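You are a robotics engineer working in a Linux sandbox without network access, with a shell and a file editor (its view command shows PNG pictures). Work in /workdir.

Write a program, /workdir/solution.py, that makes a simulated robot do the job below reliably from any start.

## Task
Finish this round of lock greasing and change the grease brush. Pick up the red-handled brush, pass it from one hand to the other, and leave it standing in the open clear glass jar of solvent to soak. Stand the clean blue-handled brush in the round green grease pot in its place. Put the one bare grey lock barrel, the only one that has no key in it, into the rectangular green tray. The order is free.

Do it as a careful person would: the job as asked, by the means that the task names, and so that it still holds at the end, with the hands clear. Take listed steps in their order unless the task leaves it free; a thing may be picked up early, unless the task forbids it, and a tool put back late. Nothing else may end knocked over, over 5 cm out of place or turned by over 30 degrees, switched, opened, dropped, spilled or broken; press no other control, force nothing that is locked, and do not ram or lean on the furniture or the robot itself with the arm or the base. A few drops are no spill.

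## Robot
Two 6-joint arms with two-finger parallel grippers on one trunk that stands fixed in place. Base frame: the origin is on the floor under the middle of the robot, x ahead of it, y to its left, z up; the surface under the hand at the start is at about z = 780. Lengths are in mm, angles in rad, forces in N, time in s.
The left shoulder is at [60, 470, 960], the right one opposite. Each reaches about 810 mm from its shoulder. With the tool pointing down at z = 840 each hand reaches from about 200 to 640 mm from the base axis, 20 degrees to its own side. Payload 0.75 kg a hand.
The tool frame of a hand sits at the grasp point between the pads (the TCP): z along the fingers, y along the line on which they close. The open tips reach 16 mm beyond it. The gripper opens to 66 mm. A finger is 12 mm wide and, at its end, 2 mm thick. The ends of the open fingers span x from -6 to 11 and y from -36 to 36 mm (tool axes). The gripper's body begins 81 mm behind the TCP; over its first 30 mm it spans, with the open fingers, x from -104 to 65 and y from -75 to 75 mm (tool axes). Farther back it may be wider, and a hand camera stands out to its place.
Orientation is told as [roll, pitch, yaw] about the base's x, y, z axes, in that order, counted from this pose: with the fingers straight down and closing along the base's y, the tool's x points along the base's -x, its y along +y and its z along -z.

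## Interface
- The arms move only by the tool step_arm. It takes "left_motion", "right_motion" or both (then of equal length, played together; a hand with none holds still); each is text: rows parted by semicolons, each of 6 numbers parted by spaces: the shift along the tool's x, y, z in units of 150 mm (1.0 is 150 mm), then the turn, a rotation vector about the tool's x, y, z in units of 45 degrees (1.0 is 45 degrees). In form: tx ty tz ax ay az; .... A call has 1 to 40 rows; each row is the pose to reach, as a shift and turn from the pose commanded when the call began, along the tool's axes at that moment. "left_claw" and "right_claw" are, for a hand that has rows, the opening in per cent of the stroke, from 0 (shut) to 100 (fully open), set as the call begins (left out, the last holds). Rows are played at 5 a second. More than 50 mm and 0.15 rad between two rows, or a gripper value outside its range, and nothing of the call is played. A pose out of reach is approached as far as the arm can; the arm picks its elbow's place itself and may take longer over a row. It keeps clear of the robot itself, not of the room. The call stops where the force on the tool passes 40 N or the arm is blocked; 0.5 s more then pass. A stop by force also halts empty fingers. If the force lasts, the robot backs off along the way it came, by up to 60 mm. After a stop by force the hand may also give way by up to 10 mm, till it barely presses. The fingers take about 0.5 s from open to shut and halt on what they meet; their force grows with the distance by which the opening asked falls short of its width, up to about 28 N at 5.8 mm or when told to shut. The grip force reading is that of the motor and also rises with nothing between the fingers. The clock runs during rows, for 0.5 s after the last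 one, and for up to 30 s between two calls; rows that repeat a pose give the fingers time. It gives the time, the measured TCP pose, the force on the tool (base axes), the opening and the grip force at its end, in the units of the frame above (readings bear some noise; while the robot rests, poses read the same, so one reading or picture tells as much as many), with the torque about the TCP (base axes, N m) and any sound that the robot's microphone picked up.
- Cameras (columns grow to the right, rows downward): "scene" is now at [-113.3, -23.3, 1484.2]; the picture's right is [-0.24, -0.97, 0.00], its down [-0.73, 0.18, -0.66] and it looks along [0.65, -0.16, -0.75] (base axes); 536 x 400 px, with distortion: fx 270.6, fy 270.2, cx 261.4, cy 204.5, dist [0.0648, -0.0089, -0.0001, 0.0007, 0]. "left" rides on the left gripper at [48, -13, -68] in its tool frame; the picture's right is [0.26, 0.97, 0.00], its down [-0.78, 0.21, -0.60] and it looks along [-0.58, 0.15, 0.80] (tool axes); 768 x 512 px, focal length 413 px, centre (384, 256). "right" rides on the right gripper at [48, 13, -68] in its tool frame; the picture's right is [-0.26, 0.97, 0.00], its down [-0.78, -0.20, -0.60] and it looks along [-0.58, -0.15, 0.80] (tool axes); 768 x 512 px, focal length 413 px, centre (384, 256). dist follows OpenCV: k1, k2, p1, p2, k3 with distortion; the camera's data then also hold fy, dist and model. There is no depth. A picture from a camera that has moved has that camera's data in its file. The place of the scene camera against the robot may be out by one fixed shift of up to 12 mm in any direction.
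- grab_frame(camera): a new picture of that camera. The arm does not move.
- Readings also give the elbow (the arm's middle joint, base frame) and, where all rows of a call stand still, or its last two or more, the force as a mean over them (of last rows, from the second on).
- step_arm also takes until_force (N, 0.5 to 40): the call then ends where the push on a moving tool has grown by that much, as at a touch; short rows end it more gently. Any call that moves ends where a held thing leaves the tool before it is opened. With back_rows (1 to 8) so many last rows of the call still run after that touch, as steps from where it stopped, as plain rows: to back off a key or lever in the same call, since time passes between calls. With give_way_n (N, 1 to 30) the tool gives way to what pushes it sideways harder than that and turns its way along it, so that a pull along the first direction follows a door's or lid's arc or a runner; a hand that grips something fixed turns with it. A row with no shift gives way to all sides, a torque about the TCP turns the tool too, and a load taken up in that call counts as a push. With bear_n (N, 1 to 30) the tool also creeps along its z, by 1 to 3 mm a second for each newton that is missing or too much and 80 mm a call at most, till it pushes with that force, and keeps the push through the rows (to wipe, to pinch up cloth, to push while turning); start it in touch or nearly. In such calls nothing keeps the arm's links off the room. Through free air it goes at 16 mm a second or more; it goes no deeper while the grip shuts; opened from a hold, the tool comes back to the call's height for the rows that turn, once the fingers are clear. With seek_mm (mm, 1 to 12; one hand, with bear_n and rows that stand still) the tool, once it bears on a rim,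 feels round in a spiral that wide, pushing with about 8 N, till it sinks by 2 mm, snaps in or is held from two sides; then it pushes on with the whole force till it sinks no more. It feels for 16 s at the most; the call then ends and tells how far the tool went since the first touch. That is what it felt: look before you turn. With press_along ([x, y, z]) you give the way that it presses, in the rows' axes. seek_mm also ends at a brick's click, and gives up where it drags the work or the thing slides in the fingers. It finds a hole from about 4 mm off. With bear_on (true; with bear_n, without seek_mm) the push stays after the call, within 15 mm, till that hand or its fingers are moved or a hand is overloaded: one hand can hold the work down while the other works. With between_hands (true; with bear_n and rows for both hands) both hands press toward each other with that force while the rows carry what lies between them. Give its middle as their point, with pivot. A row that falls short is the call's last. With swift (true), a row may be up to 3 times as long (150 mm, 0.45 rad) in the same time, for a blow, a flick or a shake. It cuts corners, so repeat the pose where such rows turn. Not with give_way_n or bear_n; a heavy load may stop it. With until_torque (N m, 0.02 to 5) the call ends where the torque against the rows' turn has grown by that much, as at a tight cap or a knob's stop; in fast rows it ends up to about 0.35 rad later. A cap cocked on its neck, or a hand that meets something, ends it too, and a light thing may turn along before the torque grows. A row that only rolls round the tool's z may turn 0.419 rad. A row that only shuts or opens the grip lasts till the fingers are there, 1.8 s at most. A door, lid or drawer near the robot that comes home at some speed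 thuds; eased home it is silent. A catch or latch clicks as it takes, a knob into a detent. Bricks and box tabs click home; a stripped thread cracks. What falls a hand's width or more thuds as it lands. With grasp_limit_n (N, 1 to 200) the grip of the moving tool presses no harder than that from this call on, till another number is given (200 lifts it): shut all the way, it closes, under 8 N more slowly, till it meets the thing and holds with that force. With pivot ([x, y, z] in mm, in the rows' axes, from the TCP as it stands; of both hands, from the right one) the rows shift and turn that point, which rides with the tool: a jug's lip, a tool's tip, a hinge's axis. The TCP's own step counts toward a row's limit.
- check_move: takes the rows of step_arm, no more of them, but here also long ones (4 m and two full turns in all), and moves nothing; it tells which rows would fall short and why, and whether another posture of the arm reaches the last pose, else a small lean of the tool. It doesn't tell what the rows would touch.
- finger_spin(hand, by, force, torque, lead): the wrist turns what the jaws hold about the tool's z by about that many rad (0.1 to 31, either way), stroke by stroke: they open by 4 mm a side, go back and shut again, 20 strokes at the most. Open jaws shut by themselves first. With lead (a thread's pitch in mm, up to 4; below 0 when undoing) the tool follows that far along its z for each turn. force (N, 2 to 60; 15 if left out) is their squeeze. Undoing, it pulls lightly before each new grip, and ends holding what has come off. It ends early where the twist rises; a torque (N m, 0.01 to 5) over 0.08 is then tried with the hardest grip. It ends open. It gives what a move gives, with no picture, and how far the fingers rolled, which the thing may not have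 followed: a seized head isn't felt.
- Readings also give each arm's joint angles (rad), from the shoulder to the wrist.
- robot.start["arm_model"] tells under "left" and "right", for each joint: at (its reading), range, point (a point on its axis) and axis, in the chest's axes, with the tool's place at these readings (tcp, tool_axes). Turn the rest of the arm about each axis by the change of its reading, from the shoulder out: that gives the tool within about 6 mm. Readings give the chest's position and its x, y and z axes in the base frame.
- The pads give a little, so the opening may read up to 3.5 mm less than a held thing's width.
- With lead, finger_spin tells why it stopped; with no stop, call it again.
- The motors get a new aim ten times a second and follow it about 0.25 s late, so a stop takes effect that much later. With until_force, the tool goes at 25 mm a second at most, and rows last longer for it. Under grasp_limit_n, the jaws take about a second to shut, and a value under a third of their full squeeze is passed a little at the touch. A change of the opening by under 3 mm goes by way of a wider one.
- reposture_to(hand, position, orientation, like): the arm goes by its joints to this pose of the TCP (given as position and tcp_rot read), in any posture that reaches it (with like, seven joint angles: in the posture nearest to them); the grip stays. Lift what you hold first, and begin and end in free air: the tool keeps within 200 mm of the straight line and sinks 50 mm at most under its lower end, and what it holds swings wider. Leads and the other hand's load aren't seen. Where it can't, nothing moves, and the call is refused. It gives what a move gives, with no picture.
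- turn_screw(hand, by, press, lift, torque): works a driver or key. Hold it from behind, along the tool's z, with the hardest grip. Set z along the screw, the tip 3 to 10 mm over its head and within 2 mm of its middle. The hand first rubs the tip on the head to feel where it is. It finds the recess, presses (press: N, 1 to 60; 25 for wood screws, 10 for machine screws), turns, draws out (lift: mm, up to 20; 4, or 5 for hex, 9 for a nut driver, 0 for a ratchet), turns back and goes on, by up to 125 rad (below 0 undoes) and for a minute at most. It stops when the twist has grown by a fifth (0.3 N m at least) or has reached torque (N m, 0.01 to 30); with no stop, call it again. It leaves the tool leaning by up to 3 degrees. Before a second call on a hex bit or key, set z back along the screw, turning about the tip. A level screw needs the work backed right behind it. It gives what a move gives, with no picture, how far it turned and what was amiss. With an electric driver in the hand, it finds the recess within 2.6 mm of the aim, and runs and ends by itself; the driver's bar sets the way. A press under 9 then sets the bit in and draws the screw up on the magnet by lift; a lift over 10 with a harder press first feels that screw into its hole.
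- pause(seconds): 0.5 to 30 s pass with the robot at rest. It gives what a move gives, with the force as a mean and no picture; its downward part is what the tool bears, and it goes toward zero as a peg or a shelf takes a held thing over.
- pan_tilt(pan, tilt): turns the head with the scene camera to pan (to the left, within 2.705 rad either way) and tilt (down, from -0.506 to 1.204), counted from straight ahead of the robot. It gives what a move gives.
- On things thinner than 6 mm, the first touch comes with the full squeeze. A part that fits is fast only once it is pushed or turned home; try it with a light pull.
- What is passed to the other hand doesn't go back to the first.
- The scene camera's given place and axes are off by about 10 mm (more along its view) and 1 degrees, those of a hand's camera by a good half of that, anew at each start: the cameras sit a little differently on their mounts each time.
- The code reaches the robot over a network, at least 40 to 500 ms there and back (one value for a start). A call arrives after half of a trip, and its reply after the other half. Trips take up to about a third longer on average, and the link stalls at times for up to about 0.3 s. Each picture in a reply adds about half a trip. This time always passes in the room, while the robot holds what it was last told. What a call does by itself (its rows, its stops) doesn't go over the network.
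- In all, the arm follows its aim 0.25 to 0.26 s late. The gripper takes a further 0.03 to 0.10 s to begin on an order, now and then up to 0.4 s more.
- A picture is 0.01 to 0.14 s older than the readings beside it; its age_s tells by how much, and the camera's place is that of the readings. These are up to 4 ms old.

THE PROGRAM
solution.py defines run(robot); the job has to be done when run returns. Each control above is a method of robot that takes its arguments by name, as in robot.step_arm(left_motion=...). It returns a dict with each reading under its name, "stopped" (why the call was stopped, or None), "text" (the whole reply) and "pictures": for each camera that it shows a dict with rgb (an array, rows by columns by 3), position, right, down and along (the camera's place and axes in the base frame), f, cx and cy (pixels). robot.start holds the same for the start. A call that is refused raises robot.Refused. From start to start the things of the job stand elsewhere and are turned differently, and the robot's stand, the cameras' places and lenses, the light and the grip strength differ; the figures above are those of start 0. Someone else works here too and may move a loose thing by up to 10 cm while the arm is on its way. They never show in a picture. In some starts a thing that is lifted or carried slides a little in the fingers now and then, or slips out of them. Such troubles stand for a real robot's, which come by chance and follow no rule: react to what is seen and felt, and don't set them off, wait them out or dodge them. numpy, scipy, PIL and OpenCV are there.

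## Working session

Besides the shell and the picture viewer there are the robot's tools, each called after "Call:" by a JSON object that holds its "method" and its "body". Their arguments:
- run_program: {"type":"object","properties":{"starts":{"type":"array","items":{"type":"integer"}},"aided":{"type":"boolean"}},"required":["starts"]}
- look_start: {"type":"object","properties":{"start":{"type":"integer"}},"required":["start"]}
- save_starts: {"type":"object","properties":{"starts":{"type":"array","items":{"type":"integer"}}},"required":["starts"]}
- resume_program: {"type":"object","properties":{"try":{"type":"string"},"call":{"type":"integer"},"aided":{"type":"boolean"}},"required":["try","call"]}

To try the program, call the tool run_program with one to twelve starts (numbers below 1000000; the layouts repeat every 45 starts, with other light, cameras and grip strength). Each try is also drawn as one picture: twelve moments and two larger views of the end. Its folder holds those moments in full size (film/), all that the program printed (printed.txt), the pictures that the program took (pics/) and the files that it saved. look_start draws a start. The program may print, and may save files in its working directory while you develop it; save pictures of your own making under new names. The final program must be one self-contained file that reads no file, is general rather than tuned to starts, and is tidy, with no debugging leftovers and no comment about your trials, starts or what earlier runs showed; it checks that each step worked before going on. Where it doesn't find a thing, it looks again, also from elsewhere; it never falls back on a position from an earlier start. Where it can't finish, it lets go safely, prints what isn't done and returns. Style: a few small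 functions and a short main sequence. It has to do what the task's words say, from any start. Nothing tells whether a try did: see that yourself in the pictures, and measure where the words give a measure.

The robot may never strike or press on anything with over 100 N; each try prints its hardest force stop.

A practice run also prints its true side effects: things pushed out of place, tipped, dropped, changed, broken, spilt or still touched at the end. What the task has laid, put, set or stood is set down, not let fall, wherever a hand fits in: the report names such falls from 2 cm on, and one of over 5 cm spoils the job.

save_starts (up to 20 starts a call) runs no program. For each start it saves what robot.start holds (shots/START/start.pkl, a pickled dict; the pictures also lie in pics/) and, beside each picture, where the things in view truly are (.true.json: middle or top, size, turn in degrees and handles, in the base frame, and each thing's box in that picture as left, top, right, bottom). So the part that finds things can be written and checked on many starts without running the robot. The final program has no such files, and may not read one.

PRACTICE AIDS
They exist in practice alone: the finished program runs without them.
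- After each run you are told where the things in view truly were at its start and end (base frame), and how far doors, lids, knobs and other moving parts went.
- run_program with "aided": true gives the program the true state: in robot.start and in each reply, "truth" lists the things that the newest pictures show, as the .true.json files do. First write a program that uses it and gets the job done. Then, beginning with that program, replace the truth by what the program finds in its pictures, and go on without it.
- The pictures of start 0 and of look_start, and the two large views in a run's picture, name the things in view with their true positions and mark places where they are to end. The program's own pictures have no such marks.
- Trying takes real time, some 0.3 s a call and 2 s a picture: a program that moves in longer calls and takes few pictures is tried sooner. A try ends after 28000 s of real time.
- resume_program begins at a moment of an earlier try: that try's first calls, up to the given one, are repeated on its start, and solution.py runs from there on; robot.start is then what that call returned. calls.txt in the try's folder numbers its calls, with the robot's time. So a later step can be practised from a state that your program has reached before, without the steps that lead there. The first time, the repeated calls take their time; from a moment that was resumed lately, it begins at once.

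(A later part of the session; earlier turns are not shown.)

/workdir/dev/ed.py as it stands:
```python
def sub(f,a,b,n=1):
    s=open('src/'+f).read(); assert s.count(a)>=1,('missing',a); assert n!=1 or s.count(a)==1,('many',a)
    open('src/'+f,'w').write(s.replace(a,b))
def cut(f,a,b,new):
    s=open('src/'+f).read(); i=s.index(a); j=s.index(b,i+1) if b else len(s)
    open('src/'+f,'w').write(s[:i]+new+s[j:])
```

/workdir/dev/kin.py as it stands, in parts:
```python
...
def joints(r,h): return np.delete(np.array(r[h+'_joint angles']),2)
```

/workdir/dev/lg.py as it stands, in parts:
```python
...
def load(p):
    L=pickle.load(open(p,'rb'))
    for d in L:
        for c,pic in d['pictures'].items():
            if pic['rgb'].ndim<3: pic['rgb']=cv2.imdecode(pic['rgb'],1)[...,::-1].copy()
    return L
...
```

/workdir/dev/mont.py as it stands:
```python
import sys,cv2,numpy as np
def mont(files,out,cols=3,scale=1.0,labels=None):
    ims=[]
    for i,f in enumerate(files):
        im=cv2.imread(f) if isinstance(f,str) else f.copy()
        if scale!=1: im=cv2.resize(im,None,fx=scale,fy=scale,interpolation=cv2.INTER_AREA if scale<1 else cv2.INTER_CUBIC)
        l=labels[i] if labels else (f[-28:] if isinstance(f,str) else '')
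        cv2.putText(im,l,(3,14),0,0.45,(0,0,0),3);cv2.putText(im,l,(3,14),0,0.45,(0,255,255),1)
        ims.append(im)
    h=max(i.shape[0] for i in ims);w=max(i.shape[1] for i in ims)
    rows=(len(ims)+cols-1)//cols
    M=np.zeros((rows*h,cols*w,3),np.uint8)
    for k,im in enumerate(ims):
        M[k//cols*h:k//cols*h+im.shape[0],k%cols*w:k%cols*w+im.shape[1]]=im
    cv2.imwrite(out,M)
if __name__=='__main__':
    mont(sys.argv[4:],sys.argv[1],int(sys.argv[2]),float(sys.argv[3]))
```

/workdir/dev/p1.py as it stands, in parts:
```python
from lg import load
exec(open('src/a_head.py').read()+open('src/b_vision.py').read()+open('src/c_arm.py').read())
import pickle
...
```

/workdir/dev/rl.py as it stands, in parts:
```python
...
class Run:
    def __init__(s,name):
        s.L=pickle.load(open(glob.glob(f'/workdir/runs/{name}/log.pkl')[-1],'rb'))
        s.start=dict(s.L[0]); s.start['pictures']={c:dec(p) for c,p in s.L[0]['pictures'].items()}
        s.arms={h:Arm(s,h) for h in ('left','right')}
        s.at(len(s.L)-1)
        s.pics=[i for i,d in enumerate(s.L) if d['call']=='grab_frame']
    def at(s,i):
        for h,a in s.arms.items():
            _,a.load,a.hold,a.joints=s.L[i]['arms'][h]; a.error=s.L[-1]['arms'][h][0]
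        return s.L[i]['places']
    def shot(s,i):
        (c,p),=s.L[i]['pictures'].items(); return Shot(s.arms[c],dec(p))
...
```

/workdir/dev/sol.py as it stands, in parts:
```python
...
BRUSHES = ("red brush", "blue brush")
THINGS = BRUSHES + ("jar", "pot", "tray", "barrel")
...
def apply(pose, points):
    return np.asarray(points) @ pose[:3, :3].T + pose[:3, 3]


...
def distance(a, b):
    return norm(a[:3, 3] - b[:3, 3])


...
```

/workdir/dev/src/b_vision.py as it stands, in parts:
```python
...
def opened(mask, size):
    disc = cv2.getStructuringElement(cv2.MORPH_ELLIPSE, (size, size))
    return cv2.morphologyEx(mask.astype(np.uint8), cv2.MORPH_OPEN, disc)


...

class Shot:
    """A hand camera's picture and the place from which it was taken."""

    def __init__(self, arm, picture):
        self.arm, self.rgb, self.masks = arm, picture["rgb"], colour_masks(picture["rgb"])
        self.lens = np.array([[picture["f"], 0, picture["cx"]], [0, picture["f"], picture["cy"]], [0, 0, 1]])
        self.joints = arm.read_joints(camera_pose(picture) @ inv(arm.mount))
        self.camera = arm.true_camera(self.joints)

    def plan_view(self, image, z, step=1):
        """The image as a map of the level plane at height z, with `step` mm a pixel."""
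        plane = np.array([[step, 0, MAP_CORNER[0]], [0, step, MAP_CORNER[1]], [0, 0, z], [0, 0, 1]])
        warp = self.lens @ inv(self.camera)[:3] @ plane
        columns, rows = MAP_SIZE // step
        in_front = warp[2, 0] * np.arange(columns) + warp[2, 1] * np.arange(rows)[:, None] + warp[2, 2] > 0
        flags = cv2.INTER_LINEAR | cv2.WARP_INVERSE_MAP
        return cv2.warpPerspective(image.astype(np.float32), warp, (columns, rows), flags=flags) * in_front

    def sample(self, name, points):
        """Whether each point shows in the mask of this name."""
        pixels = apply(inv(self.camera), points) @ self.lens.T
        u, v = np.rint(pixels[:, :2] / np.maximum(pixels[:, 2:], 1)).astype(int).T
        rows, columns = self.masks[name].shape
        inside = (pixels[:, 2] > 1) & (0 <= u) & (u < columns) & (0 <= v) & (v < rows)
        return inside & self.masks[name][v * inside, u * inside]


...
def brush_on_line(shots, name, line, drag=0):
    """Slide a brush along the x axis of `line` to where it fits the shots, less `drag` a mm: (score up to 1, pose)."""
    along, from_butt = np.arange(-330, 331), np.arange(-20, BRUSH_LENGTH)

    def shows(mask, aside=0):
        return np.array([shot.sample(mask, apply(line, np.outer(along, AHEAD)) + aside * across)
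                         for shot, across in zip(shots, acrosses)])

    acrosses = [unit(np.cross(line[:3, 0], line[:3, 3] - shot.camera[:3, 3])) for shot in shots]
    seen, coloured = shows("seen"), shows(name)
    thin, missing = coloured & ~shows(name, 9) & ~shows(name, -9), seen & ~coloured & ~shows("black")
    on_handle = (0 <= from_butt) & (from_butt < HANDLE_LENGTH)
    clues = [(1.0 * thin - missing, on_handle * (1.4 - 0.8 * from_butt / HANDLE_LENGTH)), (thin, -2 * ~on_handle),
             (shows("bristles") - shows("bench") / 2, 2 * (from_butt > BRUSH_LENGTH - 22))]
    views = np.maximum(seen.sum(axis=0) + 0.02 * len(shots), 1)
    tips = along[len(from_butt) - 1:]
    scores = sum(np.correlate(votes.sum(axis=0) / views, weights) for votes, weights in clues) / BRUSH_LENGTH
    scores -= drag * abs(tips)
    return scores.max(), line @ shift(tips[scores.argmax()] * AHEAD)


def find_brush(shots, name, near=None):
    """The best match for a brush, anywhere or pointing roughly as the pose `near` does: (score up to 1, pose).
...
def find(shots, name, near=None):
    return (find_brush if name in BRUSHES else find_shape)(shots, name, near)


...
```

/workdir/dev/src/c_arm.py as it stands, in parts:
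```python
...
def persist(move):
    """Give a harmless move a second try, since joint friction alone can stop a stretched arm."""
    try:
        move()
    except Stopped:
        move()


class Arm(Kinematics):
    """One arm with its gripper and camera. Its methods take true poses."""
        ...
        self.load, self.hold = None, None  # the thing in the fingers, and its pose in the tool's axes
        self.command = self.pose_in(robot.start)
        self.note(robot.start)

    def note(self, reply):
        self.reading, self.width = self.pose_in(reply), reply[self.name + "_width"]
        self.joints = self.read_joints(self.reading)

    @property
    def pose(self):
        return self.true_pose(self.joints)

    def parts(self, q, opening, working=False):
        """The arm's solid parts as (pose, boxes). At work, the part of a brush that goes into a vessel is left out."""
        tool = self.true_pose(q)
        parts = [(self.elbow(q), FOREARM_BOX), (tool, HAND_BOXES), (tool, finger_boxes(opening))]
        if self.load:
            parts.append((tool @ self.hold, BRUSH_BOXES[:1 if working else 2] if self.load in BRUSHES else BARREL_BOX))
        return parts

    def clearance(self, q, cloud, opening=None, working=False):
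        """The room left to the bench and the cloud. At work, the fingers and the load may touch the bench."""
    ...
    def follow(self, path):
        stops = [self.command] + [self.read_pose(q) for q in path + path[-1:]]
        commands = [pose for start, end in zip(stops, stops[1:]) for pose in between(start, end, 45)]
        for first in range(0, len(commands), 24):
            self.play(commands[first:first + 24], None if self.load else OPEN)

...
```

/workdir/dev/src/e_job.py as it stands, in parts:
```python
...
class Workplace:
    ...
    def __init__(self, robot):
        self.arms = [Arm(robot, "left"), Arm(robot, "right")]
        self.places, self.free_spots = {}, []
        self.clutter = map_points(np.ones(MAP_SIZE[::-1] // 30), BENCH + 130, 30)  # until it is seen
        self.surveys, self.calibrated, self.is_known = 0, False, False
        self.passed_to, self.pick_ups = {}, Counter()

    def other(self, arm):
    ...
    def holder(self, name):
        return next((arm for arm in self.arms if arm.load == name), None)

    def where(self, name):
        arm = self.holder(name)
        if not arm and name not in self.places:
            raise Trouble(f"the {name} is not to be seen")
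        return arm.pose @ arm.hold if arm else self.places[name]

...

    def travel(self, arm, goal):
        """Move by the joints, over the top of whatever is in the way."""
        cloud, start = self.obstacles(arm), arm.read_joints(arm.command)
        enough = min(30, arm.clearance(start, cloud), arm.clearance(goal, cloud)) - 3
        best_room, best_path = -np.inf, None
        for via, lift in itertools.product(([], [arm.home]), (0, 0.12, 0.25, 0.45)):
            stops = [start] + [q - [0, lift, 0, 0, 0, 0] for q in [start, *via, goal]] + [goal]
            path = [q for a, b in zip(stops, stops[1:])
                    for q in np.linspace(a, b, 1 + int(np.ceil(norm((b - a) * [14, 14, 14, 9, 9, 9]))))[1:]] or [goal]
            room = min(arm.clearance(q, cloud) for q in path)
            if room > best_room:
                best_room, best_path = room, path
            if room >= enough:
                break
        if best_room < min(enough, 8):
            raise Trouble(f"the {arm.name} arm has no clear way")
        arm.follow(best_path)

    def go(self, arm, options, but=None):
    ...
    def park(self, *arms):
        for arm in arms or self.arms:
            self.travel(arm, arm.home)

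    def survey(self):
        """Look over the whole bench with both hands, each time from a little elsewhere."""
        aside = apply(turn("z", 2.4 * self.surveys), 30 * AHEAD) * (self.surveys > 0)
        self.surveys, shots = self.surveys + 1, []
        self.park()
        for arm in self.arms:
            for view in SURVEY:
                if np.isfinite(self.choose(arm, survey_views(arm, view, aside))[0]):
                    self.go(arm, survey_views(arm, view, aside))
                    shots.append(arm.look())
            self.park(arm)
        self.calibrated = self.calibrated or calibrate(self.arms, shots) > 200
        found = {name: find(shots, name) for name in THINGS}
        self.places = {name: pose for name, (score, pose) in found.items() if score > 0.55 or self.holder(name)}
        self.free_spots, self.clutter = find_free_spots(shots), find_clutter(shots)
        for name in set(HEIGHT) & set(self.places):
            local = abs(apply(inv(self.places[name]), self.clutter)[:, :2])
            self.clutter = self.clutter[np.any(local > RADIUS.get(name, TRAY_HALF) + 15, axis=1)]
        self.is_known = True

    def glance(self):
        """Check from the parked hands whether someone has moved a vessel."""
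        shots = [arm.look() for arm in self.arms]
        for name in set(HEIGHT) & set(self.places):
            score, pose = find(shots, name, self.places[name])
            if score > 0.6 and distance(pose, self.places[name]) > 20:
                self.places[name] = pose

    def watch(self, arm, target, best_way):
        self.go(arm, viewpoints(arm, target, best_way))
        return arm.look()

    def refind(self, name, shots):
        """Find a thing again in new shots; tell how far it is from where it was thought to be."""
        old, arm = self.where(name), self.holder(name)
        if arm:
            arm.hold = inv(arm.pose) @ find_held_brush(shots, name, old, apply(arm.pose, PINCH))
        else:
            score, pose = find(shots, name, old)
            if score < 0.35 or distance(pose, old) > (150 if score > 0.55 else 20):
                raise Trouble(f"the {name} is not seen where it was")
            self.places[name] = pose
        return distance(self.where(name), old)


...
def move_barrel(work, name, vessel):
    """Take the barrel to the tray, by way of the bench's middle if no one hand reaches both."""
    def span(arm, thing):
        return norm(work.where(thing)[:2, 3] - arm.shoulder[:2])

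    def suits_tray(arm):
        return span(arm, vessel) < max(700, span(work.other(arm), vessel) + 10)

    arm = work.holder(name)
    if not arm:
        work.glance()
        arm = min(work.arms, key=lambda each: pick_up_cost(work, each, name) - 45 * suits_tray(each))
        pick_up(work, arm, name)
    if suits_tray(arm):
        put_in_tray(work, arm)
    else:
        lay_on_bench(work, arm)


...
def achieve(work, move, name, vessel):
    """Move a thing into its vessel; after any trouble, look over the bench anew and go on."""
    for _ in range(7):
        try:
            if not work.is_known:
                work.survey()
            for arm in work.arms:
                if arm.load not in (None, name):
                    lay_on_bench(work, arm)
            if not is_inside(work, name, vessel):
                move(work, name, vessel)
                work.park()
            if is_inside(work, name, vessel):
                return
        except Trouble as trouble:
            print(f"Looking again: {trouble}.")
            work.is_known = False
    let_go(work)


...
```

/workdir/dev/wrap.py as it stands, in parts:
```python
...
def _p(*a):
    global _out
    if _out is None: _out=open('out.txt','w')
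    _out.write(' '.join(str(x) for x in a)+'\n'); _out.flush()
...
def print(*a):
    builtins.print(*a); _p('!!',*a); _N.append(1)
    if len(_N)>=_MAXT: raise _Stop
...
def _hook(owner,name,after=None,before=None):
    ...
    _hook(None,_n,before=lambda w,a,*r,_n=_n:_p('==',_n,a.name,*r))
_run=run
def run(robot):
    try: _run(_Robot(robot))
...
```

View /workdir/pics/m1.png

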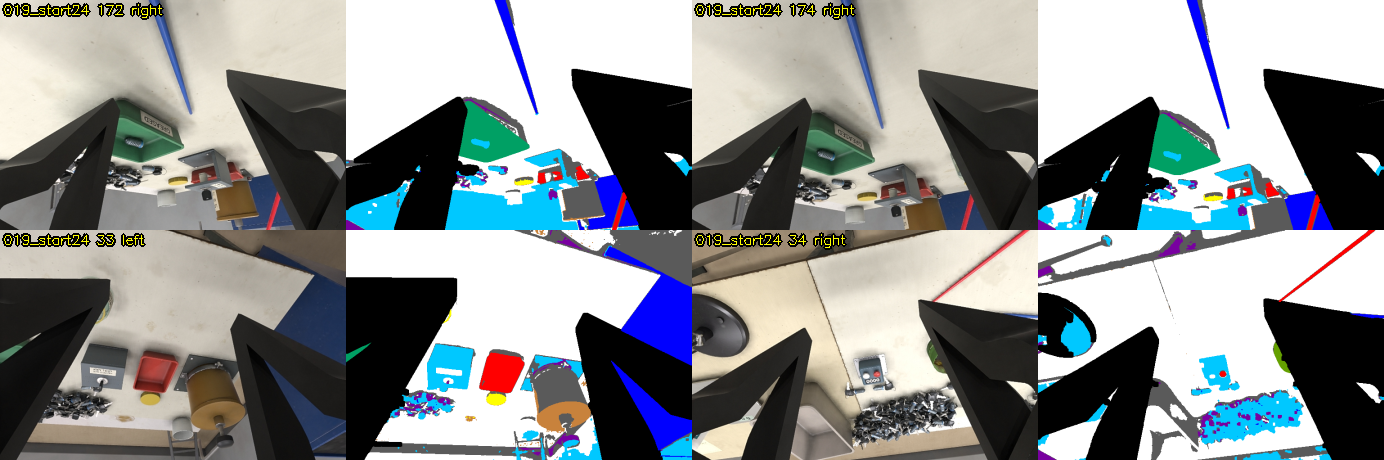

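```bash
cd /workdir/dev; cat > /tmp/e.py <<'EOF'
from ed import *
sub('b_vision.py','''    seen, coloured = shows("seen"), shows(name)
    thin, missing = coloured & ~shows(name, 9) & ~shows(name, -9), seen & ~coloured & ~shows("black")
''','''    seen, coloured = shows("seen"), shows(name)
    thin = coloured & ~shows(name, 9) & ~shows(name, -9)
    missing = seen & ~coloured & ~shows(name, 2) & ~shows(name, -2) & ~shows("black")
''')
sub('b_vision.py','''class Shot:''','''def differ(before, after):
    """Whether two pictures from one place differ by anything bulkier than a brush or the barrel."""
    change = cv2.GaussianBlur(np.log((after + 30.0) / (before + 30.0)), (0, 0), 1)
    return opened(abs(change - np.median(change, axis=(0, 1))).max(axis=2) > 0.07, 13).any()


class Shot:''')
cut('e_job.py','    def glance','    def watch','''    def overview(self):
        return self.robot.grab_frame(camera="scene")["pictures"]["scene"]["rgb"]

    def update(self):
        """Survey the bench unless the head's camera shows it as it was at the last survey."""
        if self.surveyed is None or differ(self.surveyed, self.overview()):
            self.survey()

''')
sub('e_job.py','        work.glance()\n','',2)
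sub('e_job.py','''        self.arms = [Arm(robot, "left"), Arm(robot, "right")]
''','''        self.robot, self.arms = robot, [Arm(robot, "left"), Arm(robot, "right")]
''')
sub('e_job.py','''        self.surveys, self.calibrated, self.is_known = 0, False, False
        self.passed_to, self.pick_ups = {}, Counter()
''','''        self.surveys, self.surveyed, self.calibrated = 0, None, False
        self.passed_to, self.pick_ups, self.done = {}, Counter(), set()
''')
sub('e_job.py','''        self.park()
        for arm in self.arms:
            for view''','''        self.park()
        overview = self.overview()
        for arm in self.arms:
            for view''')
sub('e_job.py','''        found = {name: find(shots, name) for name in THINGS}
        self.places = {name: pose for name, (score, pose) in found.items() if score > 0.55 or self.holder(name)}
''','''        self.take_stock(shots)
        self.surveyed = overview

    def take_stock(self, shots):
        """Find the job's things, the free spots and whatever else stands on the bench."""
        for name in THINGS:
            score, pose = find(shots, name)
            if score > (0.6 if name == "barrel" else 0.55):
                self.places[name] = pose
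            elif name not in self.done and not self.holder(name):
                self.places.pop(name, None)
''')
sub('e_job.py','''        self.is_known = True
''','')
sub('e_job.py','''            if not work.is_known:
                work.survey()
''','''            work.update()
''')
sub('e_job.py','''                return
        except Trouble as trouble:
            print(f"Looking again: {trouble}.")
            work.is_known = False
''','''                work.done.add(name)
                return
        except Trouble as trouble:
            print(f"Looking again: {trouble}.")
            work.surveyed = None
''')
sub('e_job.py','''    def travel(self, arm, goal):
        """Move by the joints, over the top of whatever is in the way."""
''','''    def route(self, arm, goal):
        """A path of joint readings to the goal, over the top of whatever is in the way."""
''')
sub('e_job.py','''        arm.follow(best_path)
''','''        return best_path

    def travel(self, arm, goal):
        try:
            arm.follow(self.route(arm, goal))
        except Stopped:
            if not arm.is_stretched:
                raise
            arm.follow(self.route(arm, goal))
''')
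sub('c_arm.py','''    def parts(self''','''    @property
    def is_stretched(self):
        """With the elbow nearly straight, joint friction alone can read as a force that stops the arm."""
        return self.joints[2] < 1.1

    def parts(self''')
sub('c_arm.py','''"""Give a harmless move a second try, since joint friction alone can stop a stretched arm."""''','''"""Give a harmless move a second try if it is stopped."""''')
sub('e_job.py','''        """Find a thing again in new shots; tell how far it is from where it was thought to be."""''','''        """Find a thing again in new shots; tell how far off it is. A brush's shift along itself matters less."""''')
sub('e_job.py','''        return distance(self.where(name), old)
''','''        return norm((inv(old) @ self.where(name))[:3, 3] * [0.4 if name in BRUSHES else 1, 1, 1])
''')
EOF
python3 v2.py 019_start2[0-7] 2>&1 | cut -c1-200 > /tmp/before.txt; PYTHONPATH=. python3 /tmp/e.py; ./build.sh; sed -i "s/if d\['call'\]=='grab_frame'\]/if d['call']=='grab_frame' and 'scene' not in d['pictures']]/" rl.py; cat v2.py; head -20 /tmp/before.txt
```

```text
1077 sol.py
from rl import *
TN={'red brush':'grease brush','blue brush':'clean brush','jar':'wash jar','pot':'grease pot'}
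def tru(R,i,n):
    for k in range(i,-1,-1):
        for t in R.L[k].get('truth') or []:
            if t['name']==TN[n]: return t
for nm in sys.argv[1:]:
    R=Run(nm)
    pl=next(d['places'] for d in R.L if d.get('places'))
    off=np.mean([pl[n][:2,3]-tru(R,30,n)['centre'][:2] for n in ('jar','pot')],axis=0)
    for i in R.pics:
        R.at(i); sh=None
        cam=list(R.L[i]['pictures'])[0]
        a=R.arms['left' if cam=='right' else 'right']
        if a.load in BRUSHES and a.pose[0,3]>330:
            sh=R.shot(i); t=tru(R,i,a.load)
            old=a.pose@a.hold
            def err(P):
                el=np.degrees(np.arcsin(np.clip((t['foot_top_z'][1]-t['foot_top_z'][0]-5*np.hypot(*P[:2,0]))/261,0,1)))
                return f"{apply(P,[-130.5,0,0])-t['centre']-np.r_[off,0]} {(np.degrees(np.arctan2(P[1,0],P[0,0]))-t['yaw']+180)%360-180:.0f} {abs(np.degrees(np.arcsin(-P[2,0])))-el:.0f}"
            t0=time.time()
            res=[find_held_brush([sh],a.load,a.pose@shift(PINCH)@turned('y',p)@shift(-PINCH)@a.hold@shift([s,0,0]),apply(a.pose,PINCH)) for s,p in ((0,0),(15,15),(-15,-15))]
            print(nm,i,a.load[:3],'old',err(old),'| new',*[err(P)+' |' for P in res],f'{(time.time()-t0)/3:.1f}s')
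019_start2[0-7] 122 red old [2.  0.1 2.1] 0 -2 | new [1.7 0.6 1.8] 0 -2 | [1.2 0.1 2.1] 0 -2 | [3.6 0.5 1.8] 0 -2 | 0.7s
019_start2[0-7] 139 red old [1.1 2.8 1.6] 0 -1 | new [-1.1  2.4 -0.4] 0 -2 | [-1.2  2.3 -0.8] 0 -2 | [-1.3  2.3 -0.7] 0 -2 | 0.7s
019_start2[0-7] 150 red old [-1.   2.  -0.4] 0 -2 | new [-2.   1.8 -0.8] 0 -2 | [-1.9  1.9 -1.2] 0 -2 | [-1.9  1.9 -0.7] 0 -2 | 0.7s
019_start2[0-7] 325 blu old [ 2.3 -2.7 -1.8] -0 -2 | new [ 2.7 -0.9 -0.7] 1 -1 | [ 1.9 -0.6 -0.5] 1 -1 | [ 3.1 -0.7 -0.6] 2 -1 | 0.7s
019_start2[0-7] 341 blu old [3.2 1.2 3.2] 3 -4 | new [0.3 1.  0.7] 1 -2 | [0.9 1.3 0.9] 0 -2 | [0.6 1.1 0.9] 0 -2 | 0.7s
019_start2[0-7] 351 blu old [0.  0.4 1.6] 1 -2 | new [1.5 1.4 1.6] 1 -2 | [1.1 1.  1.9] 1 -2 | [1.2 1.2 1.7] 1 -2 | 0.7s
```

```bash
cd /workdir; ls shots/3 shots/3/pics; python3 -c "
import json;d=json.load(open('shots/3/pics/000_scene.true.json'));print(str(d)[:700])"
```

```text
shots/3:
pics
start.pkl

shots/3/pics:
000_left.json
000_left.png
000_left.true.json
000_right.json
000_right.png
000_right.true.json
000_scene.json
000_scene.png
000_scene.true.json
{'time_s': 0.0, 'things': [{'name': 'grease brush', 'centre': [273.0, -101.0, 784.0], 'size': [261.0, 11.0, 8.0], 'yaw': -91.0, 'tilt': 0, 'foot_top_z': [780.0, 788.0], 'box': [240, 260, 326, 268]}, {'name': 'wash jar', 'centre': [435.0, 165.0, 821.0], 'size': [80.0, 80.0, 83.0], 'yaw': -12.0, 'tilt': 0, 'foot_top_z': [780.0, 863.0], 'box': [183, 208, 210, 237]}, {'name': 'clean brush', 'centre': [436.0, -198.0, 784.0], 'size': [261.0, 11.0, 8.0], 'yaw': 90.0, 'tilt': 0, 'foot_top_z': [780.0, 788.0], 'box': [266, 216, 341, 224]}, {'name': 'grease pot', 'centre': [521.0, -344.0, 814.0], 'size': [89.0, 87.0, 68.0], 'yaw': -150.0, 'tilt': 0, 'foot_top_z': [780.0, 848.0], 'box': [326, 177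, 355, 
```

```bash
cd /workdir/dev; python3 v2.py '019_start2[0-7]' 019_start20 | cut -c1-200; python3 - <<'EOF'
from rl import *
import json
R=Run('019_start24')
for i in (172,174,176,178):
    pl=R.at(i); s,P=find_brush([R.shot(i)],'blue brush',pl['blue brush']); print(s,apply(P,[-130.5,0,0]))
out=[];ims=[]
for n in range(45):
    im=cv2.imread(f'/workdir/shots/{n}/pics/000_scene.png'); d=json.load(open(f'/workdir/shots/{n}/pics/000_scene.true.json'))
    t=[t for t in d['things'] if t['name']=='wash jar']
    if not t: continue
    l,tp,r,b=t[0]['box']; im2=im.copy(); ring=im[tp-8:b+12,l-10:r+10].reshape(-1,3); lv=ring.sum(1)
    im2[tp-3:b+4,l-3:r+4]=np.median(ring[lv>np.percentile(lv,60)],axis=0)
    ch=cv2.GaussianBlur(np.log((im2+30.)/(im+30.)),(0,0),1); m=abs(ch).max(2)
    out.append((n,*[max(k for k in range(1,40,2) if k==1 or opened(m>th,k).any()) for th in (0.07,0.12)])); ims.append(cv2.resize(im[tp-15:tp+45,l-15:l+45],None,fx=2,fy=2))
print(out); mont(ims[:24],'/workdir/pics/m1.png',12,1,['']*24)
EOF
```

```text
019_start2[0-7] 122 red old [2.  0.1 2.1] 0 -2 | new [1.9 0.5 1.9] 0 -2 | [ 1.1 -0.   2.1] 1 -2 | [4.1 0.4 1.9] 0 -2 | 0.9s
019_start2[0-7] 139 red old [1.1 2.8 1.6] 0 -1 | new [-1.1  2.4 -0.4] 0 -2 | [-1.2  2.3 -0.8] 0 -2 | [-1.3  2.3 -0.7] 0 -2 | 0.9s
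019_start2[0-7] 150 red old [-1.   2.  -0.4] 0 -2 | new [-1.9  1.8 -0.7] 0 -2 | [-2.   1.8 -1.2] 0 -2 | [-1.9  1.9 -0.7] 0 -2 | 0.9s
019_start2[0-7] 325 blu old [ 2.3 -2.7 -1.8] -0 -2 | new [ 2.7 -0.9 -0.7] 1 -1 | [ 1.6 -0.6 -0.5] 1 -1 | [ 3.1 -0.7 -0.6] 2 -1 | 0.9s
019_start2[0-7] 341 blu old [3.2 1.2 3.2] 3 -4 | new [0.5 1.4 0.4] 0 -2 | [0.9 1.3 0.9] 0 -2 | [0.7 1.3 0.7] 0 -2 | 0.9s
019_start2[0-7] 351 blu old [0.  0.4 1.6] 1 -2 | new [1.4 1.4 1.7] 1 -2 | [1.1 1.  1.8] 1 -2 | [1.4 1.3 1.8] 1 -2 | 0.9s
019_start20 92 red old [0.3 0.7 0.2] 0 -2 | new [-0.9  0.9  0. ] 0 -2 | [-2.1  0.4  0.3] 1 -2 | [-1.1  1.1 -0.1] -0 -2 | 0.9s
019_start20 109 red old [ 3.2  1.3 -1.5] -1 -1 | new [0.6 1.3 0.4] -1 -2 | [0.3 1.3 0.4] -1 -2 | [0.3 1.3 0.6] -1 -2 | 0.9s
019_start20 119 red old [0.8 1.1 0.1] -1 -2 | new [0.6 1.1 0.9] -1 -2 | [0.4 1.1 0.7] -1 -2 | [1.1 1.1 1.4] -1 -1 | 0.9s
019_start20 156 blu old [-2.8  0.4  0.4] 0 -2 | new [-2.8  0.4  0.4] 0 -2 | [-3.1  0.3  0.2] 0 -2 | [-2.6  0.4  0.7] 0 -2 | 0.9s
019_start20 166 blu old [-1.3 -0.2  1.5] -0 -1 | new [-0.6  0.7  1. ] 0 -1 | [-0.7  0.4  1.3] 0 -2 | [-0.6  0.4  1.6] 0 -2 | 0.9s
0.6102968951867617 [490.1 -26.6 784. ]
0.7458619948977918 [494.8  -7.  784. ]
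0.5748255087835504 [489.8 -28.3 784. ]
0.732759061568973 [495.1  -6.9 784. ]
[(0, 27, 23), (1, 21, 19), (2, 23, 23), (3, 25, 21), (4, 29, 27), (5, 23, 21), (6, 27, 25), (7, 25, 23), (8, 23, 23), (9, 21, 21), (10, 19, 17), (11, 27, 25), (12, 21, 19), (13, 27, 25), (14, 29, 29), (15, 19, 17), (16, 21, 19), (17, 21, 21), (18, 23, 23), (19, 15, 13), (20, 25, 23), (21, 23, 21), (22, 31, 29), (23, 27, 27), (24, 27, 25), (25, 25, 25), (26, 17, 17), (27, 25, 23), (28, 23, 21), (29, 21, 19), (30, 33, 31), (31, 25, 23), (32, 25, 23), (33, 17, 17), (34, 23, 23), (35, 25, 23), (36, 27, 25), (37, 23, 23), (38, 25, 25), (39, 23, 21), (40, 21, 19), (41, 29, 27), (42, 25, 25), (43, 25, 25), (44, 25, 23)]
```

View /workdir/pics/m1.png

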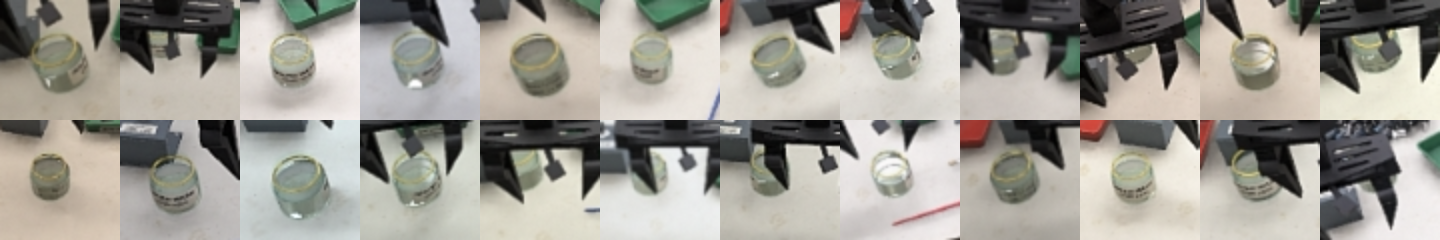

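```bash
cd /workdir/dev; cat > /tmp/e.py <<'EOF'
from ed import *
sub('b_vision.py','''    thin = coloured & ~shows(name, 9) & ~shows(name, -9)
    missing = seen & ~coloured & ~shows(name, 2) & ~shows(name, -2) & ~shows("black")
''','''    thin, missing = coloured & ~shows(name, 9) & ~shows(name, -9), seen & ~coloured & ~shows("black")
''')
sub('b_vision.py','> 0.07, 13)','> 0.1, 13)')
sub('e_job.py','[0.4 if name in BRUSHES','[0.3 if name in BRUSHES')
EOF
PYTHONPATH=. python3 /tmp/e.py
python3 - <<'EOF'
s=open('/workdir/dev/wrap.py').read()
s=s.replace("_run=run\n","""def _dif(r,a,b):
    ch=cv2.GaussianBlur(np.log((b+30.)/(a+30.)),(0,0),1); m=abs(ch-np.median(ch,axis=(0,1))).max(2)>0.1
    _p('== differ',r,max(k for k in range(1,40,2) if k==1 or opened(m,k).any()))
_hook(None,'differ',_dif)
_run=run
""")
open('/workdir/dev/wrap.py','w').write(s)
EOF
./build.sh
```

```text
1076 sol.py
```

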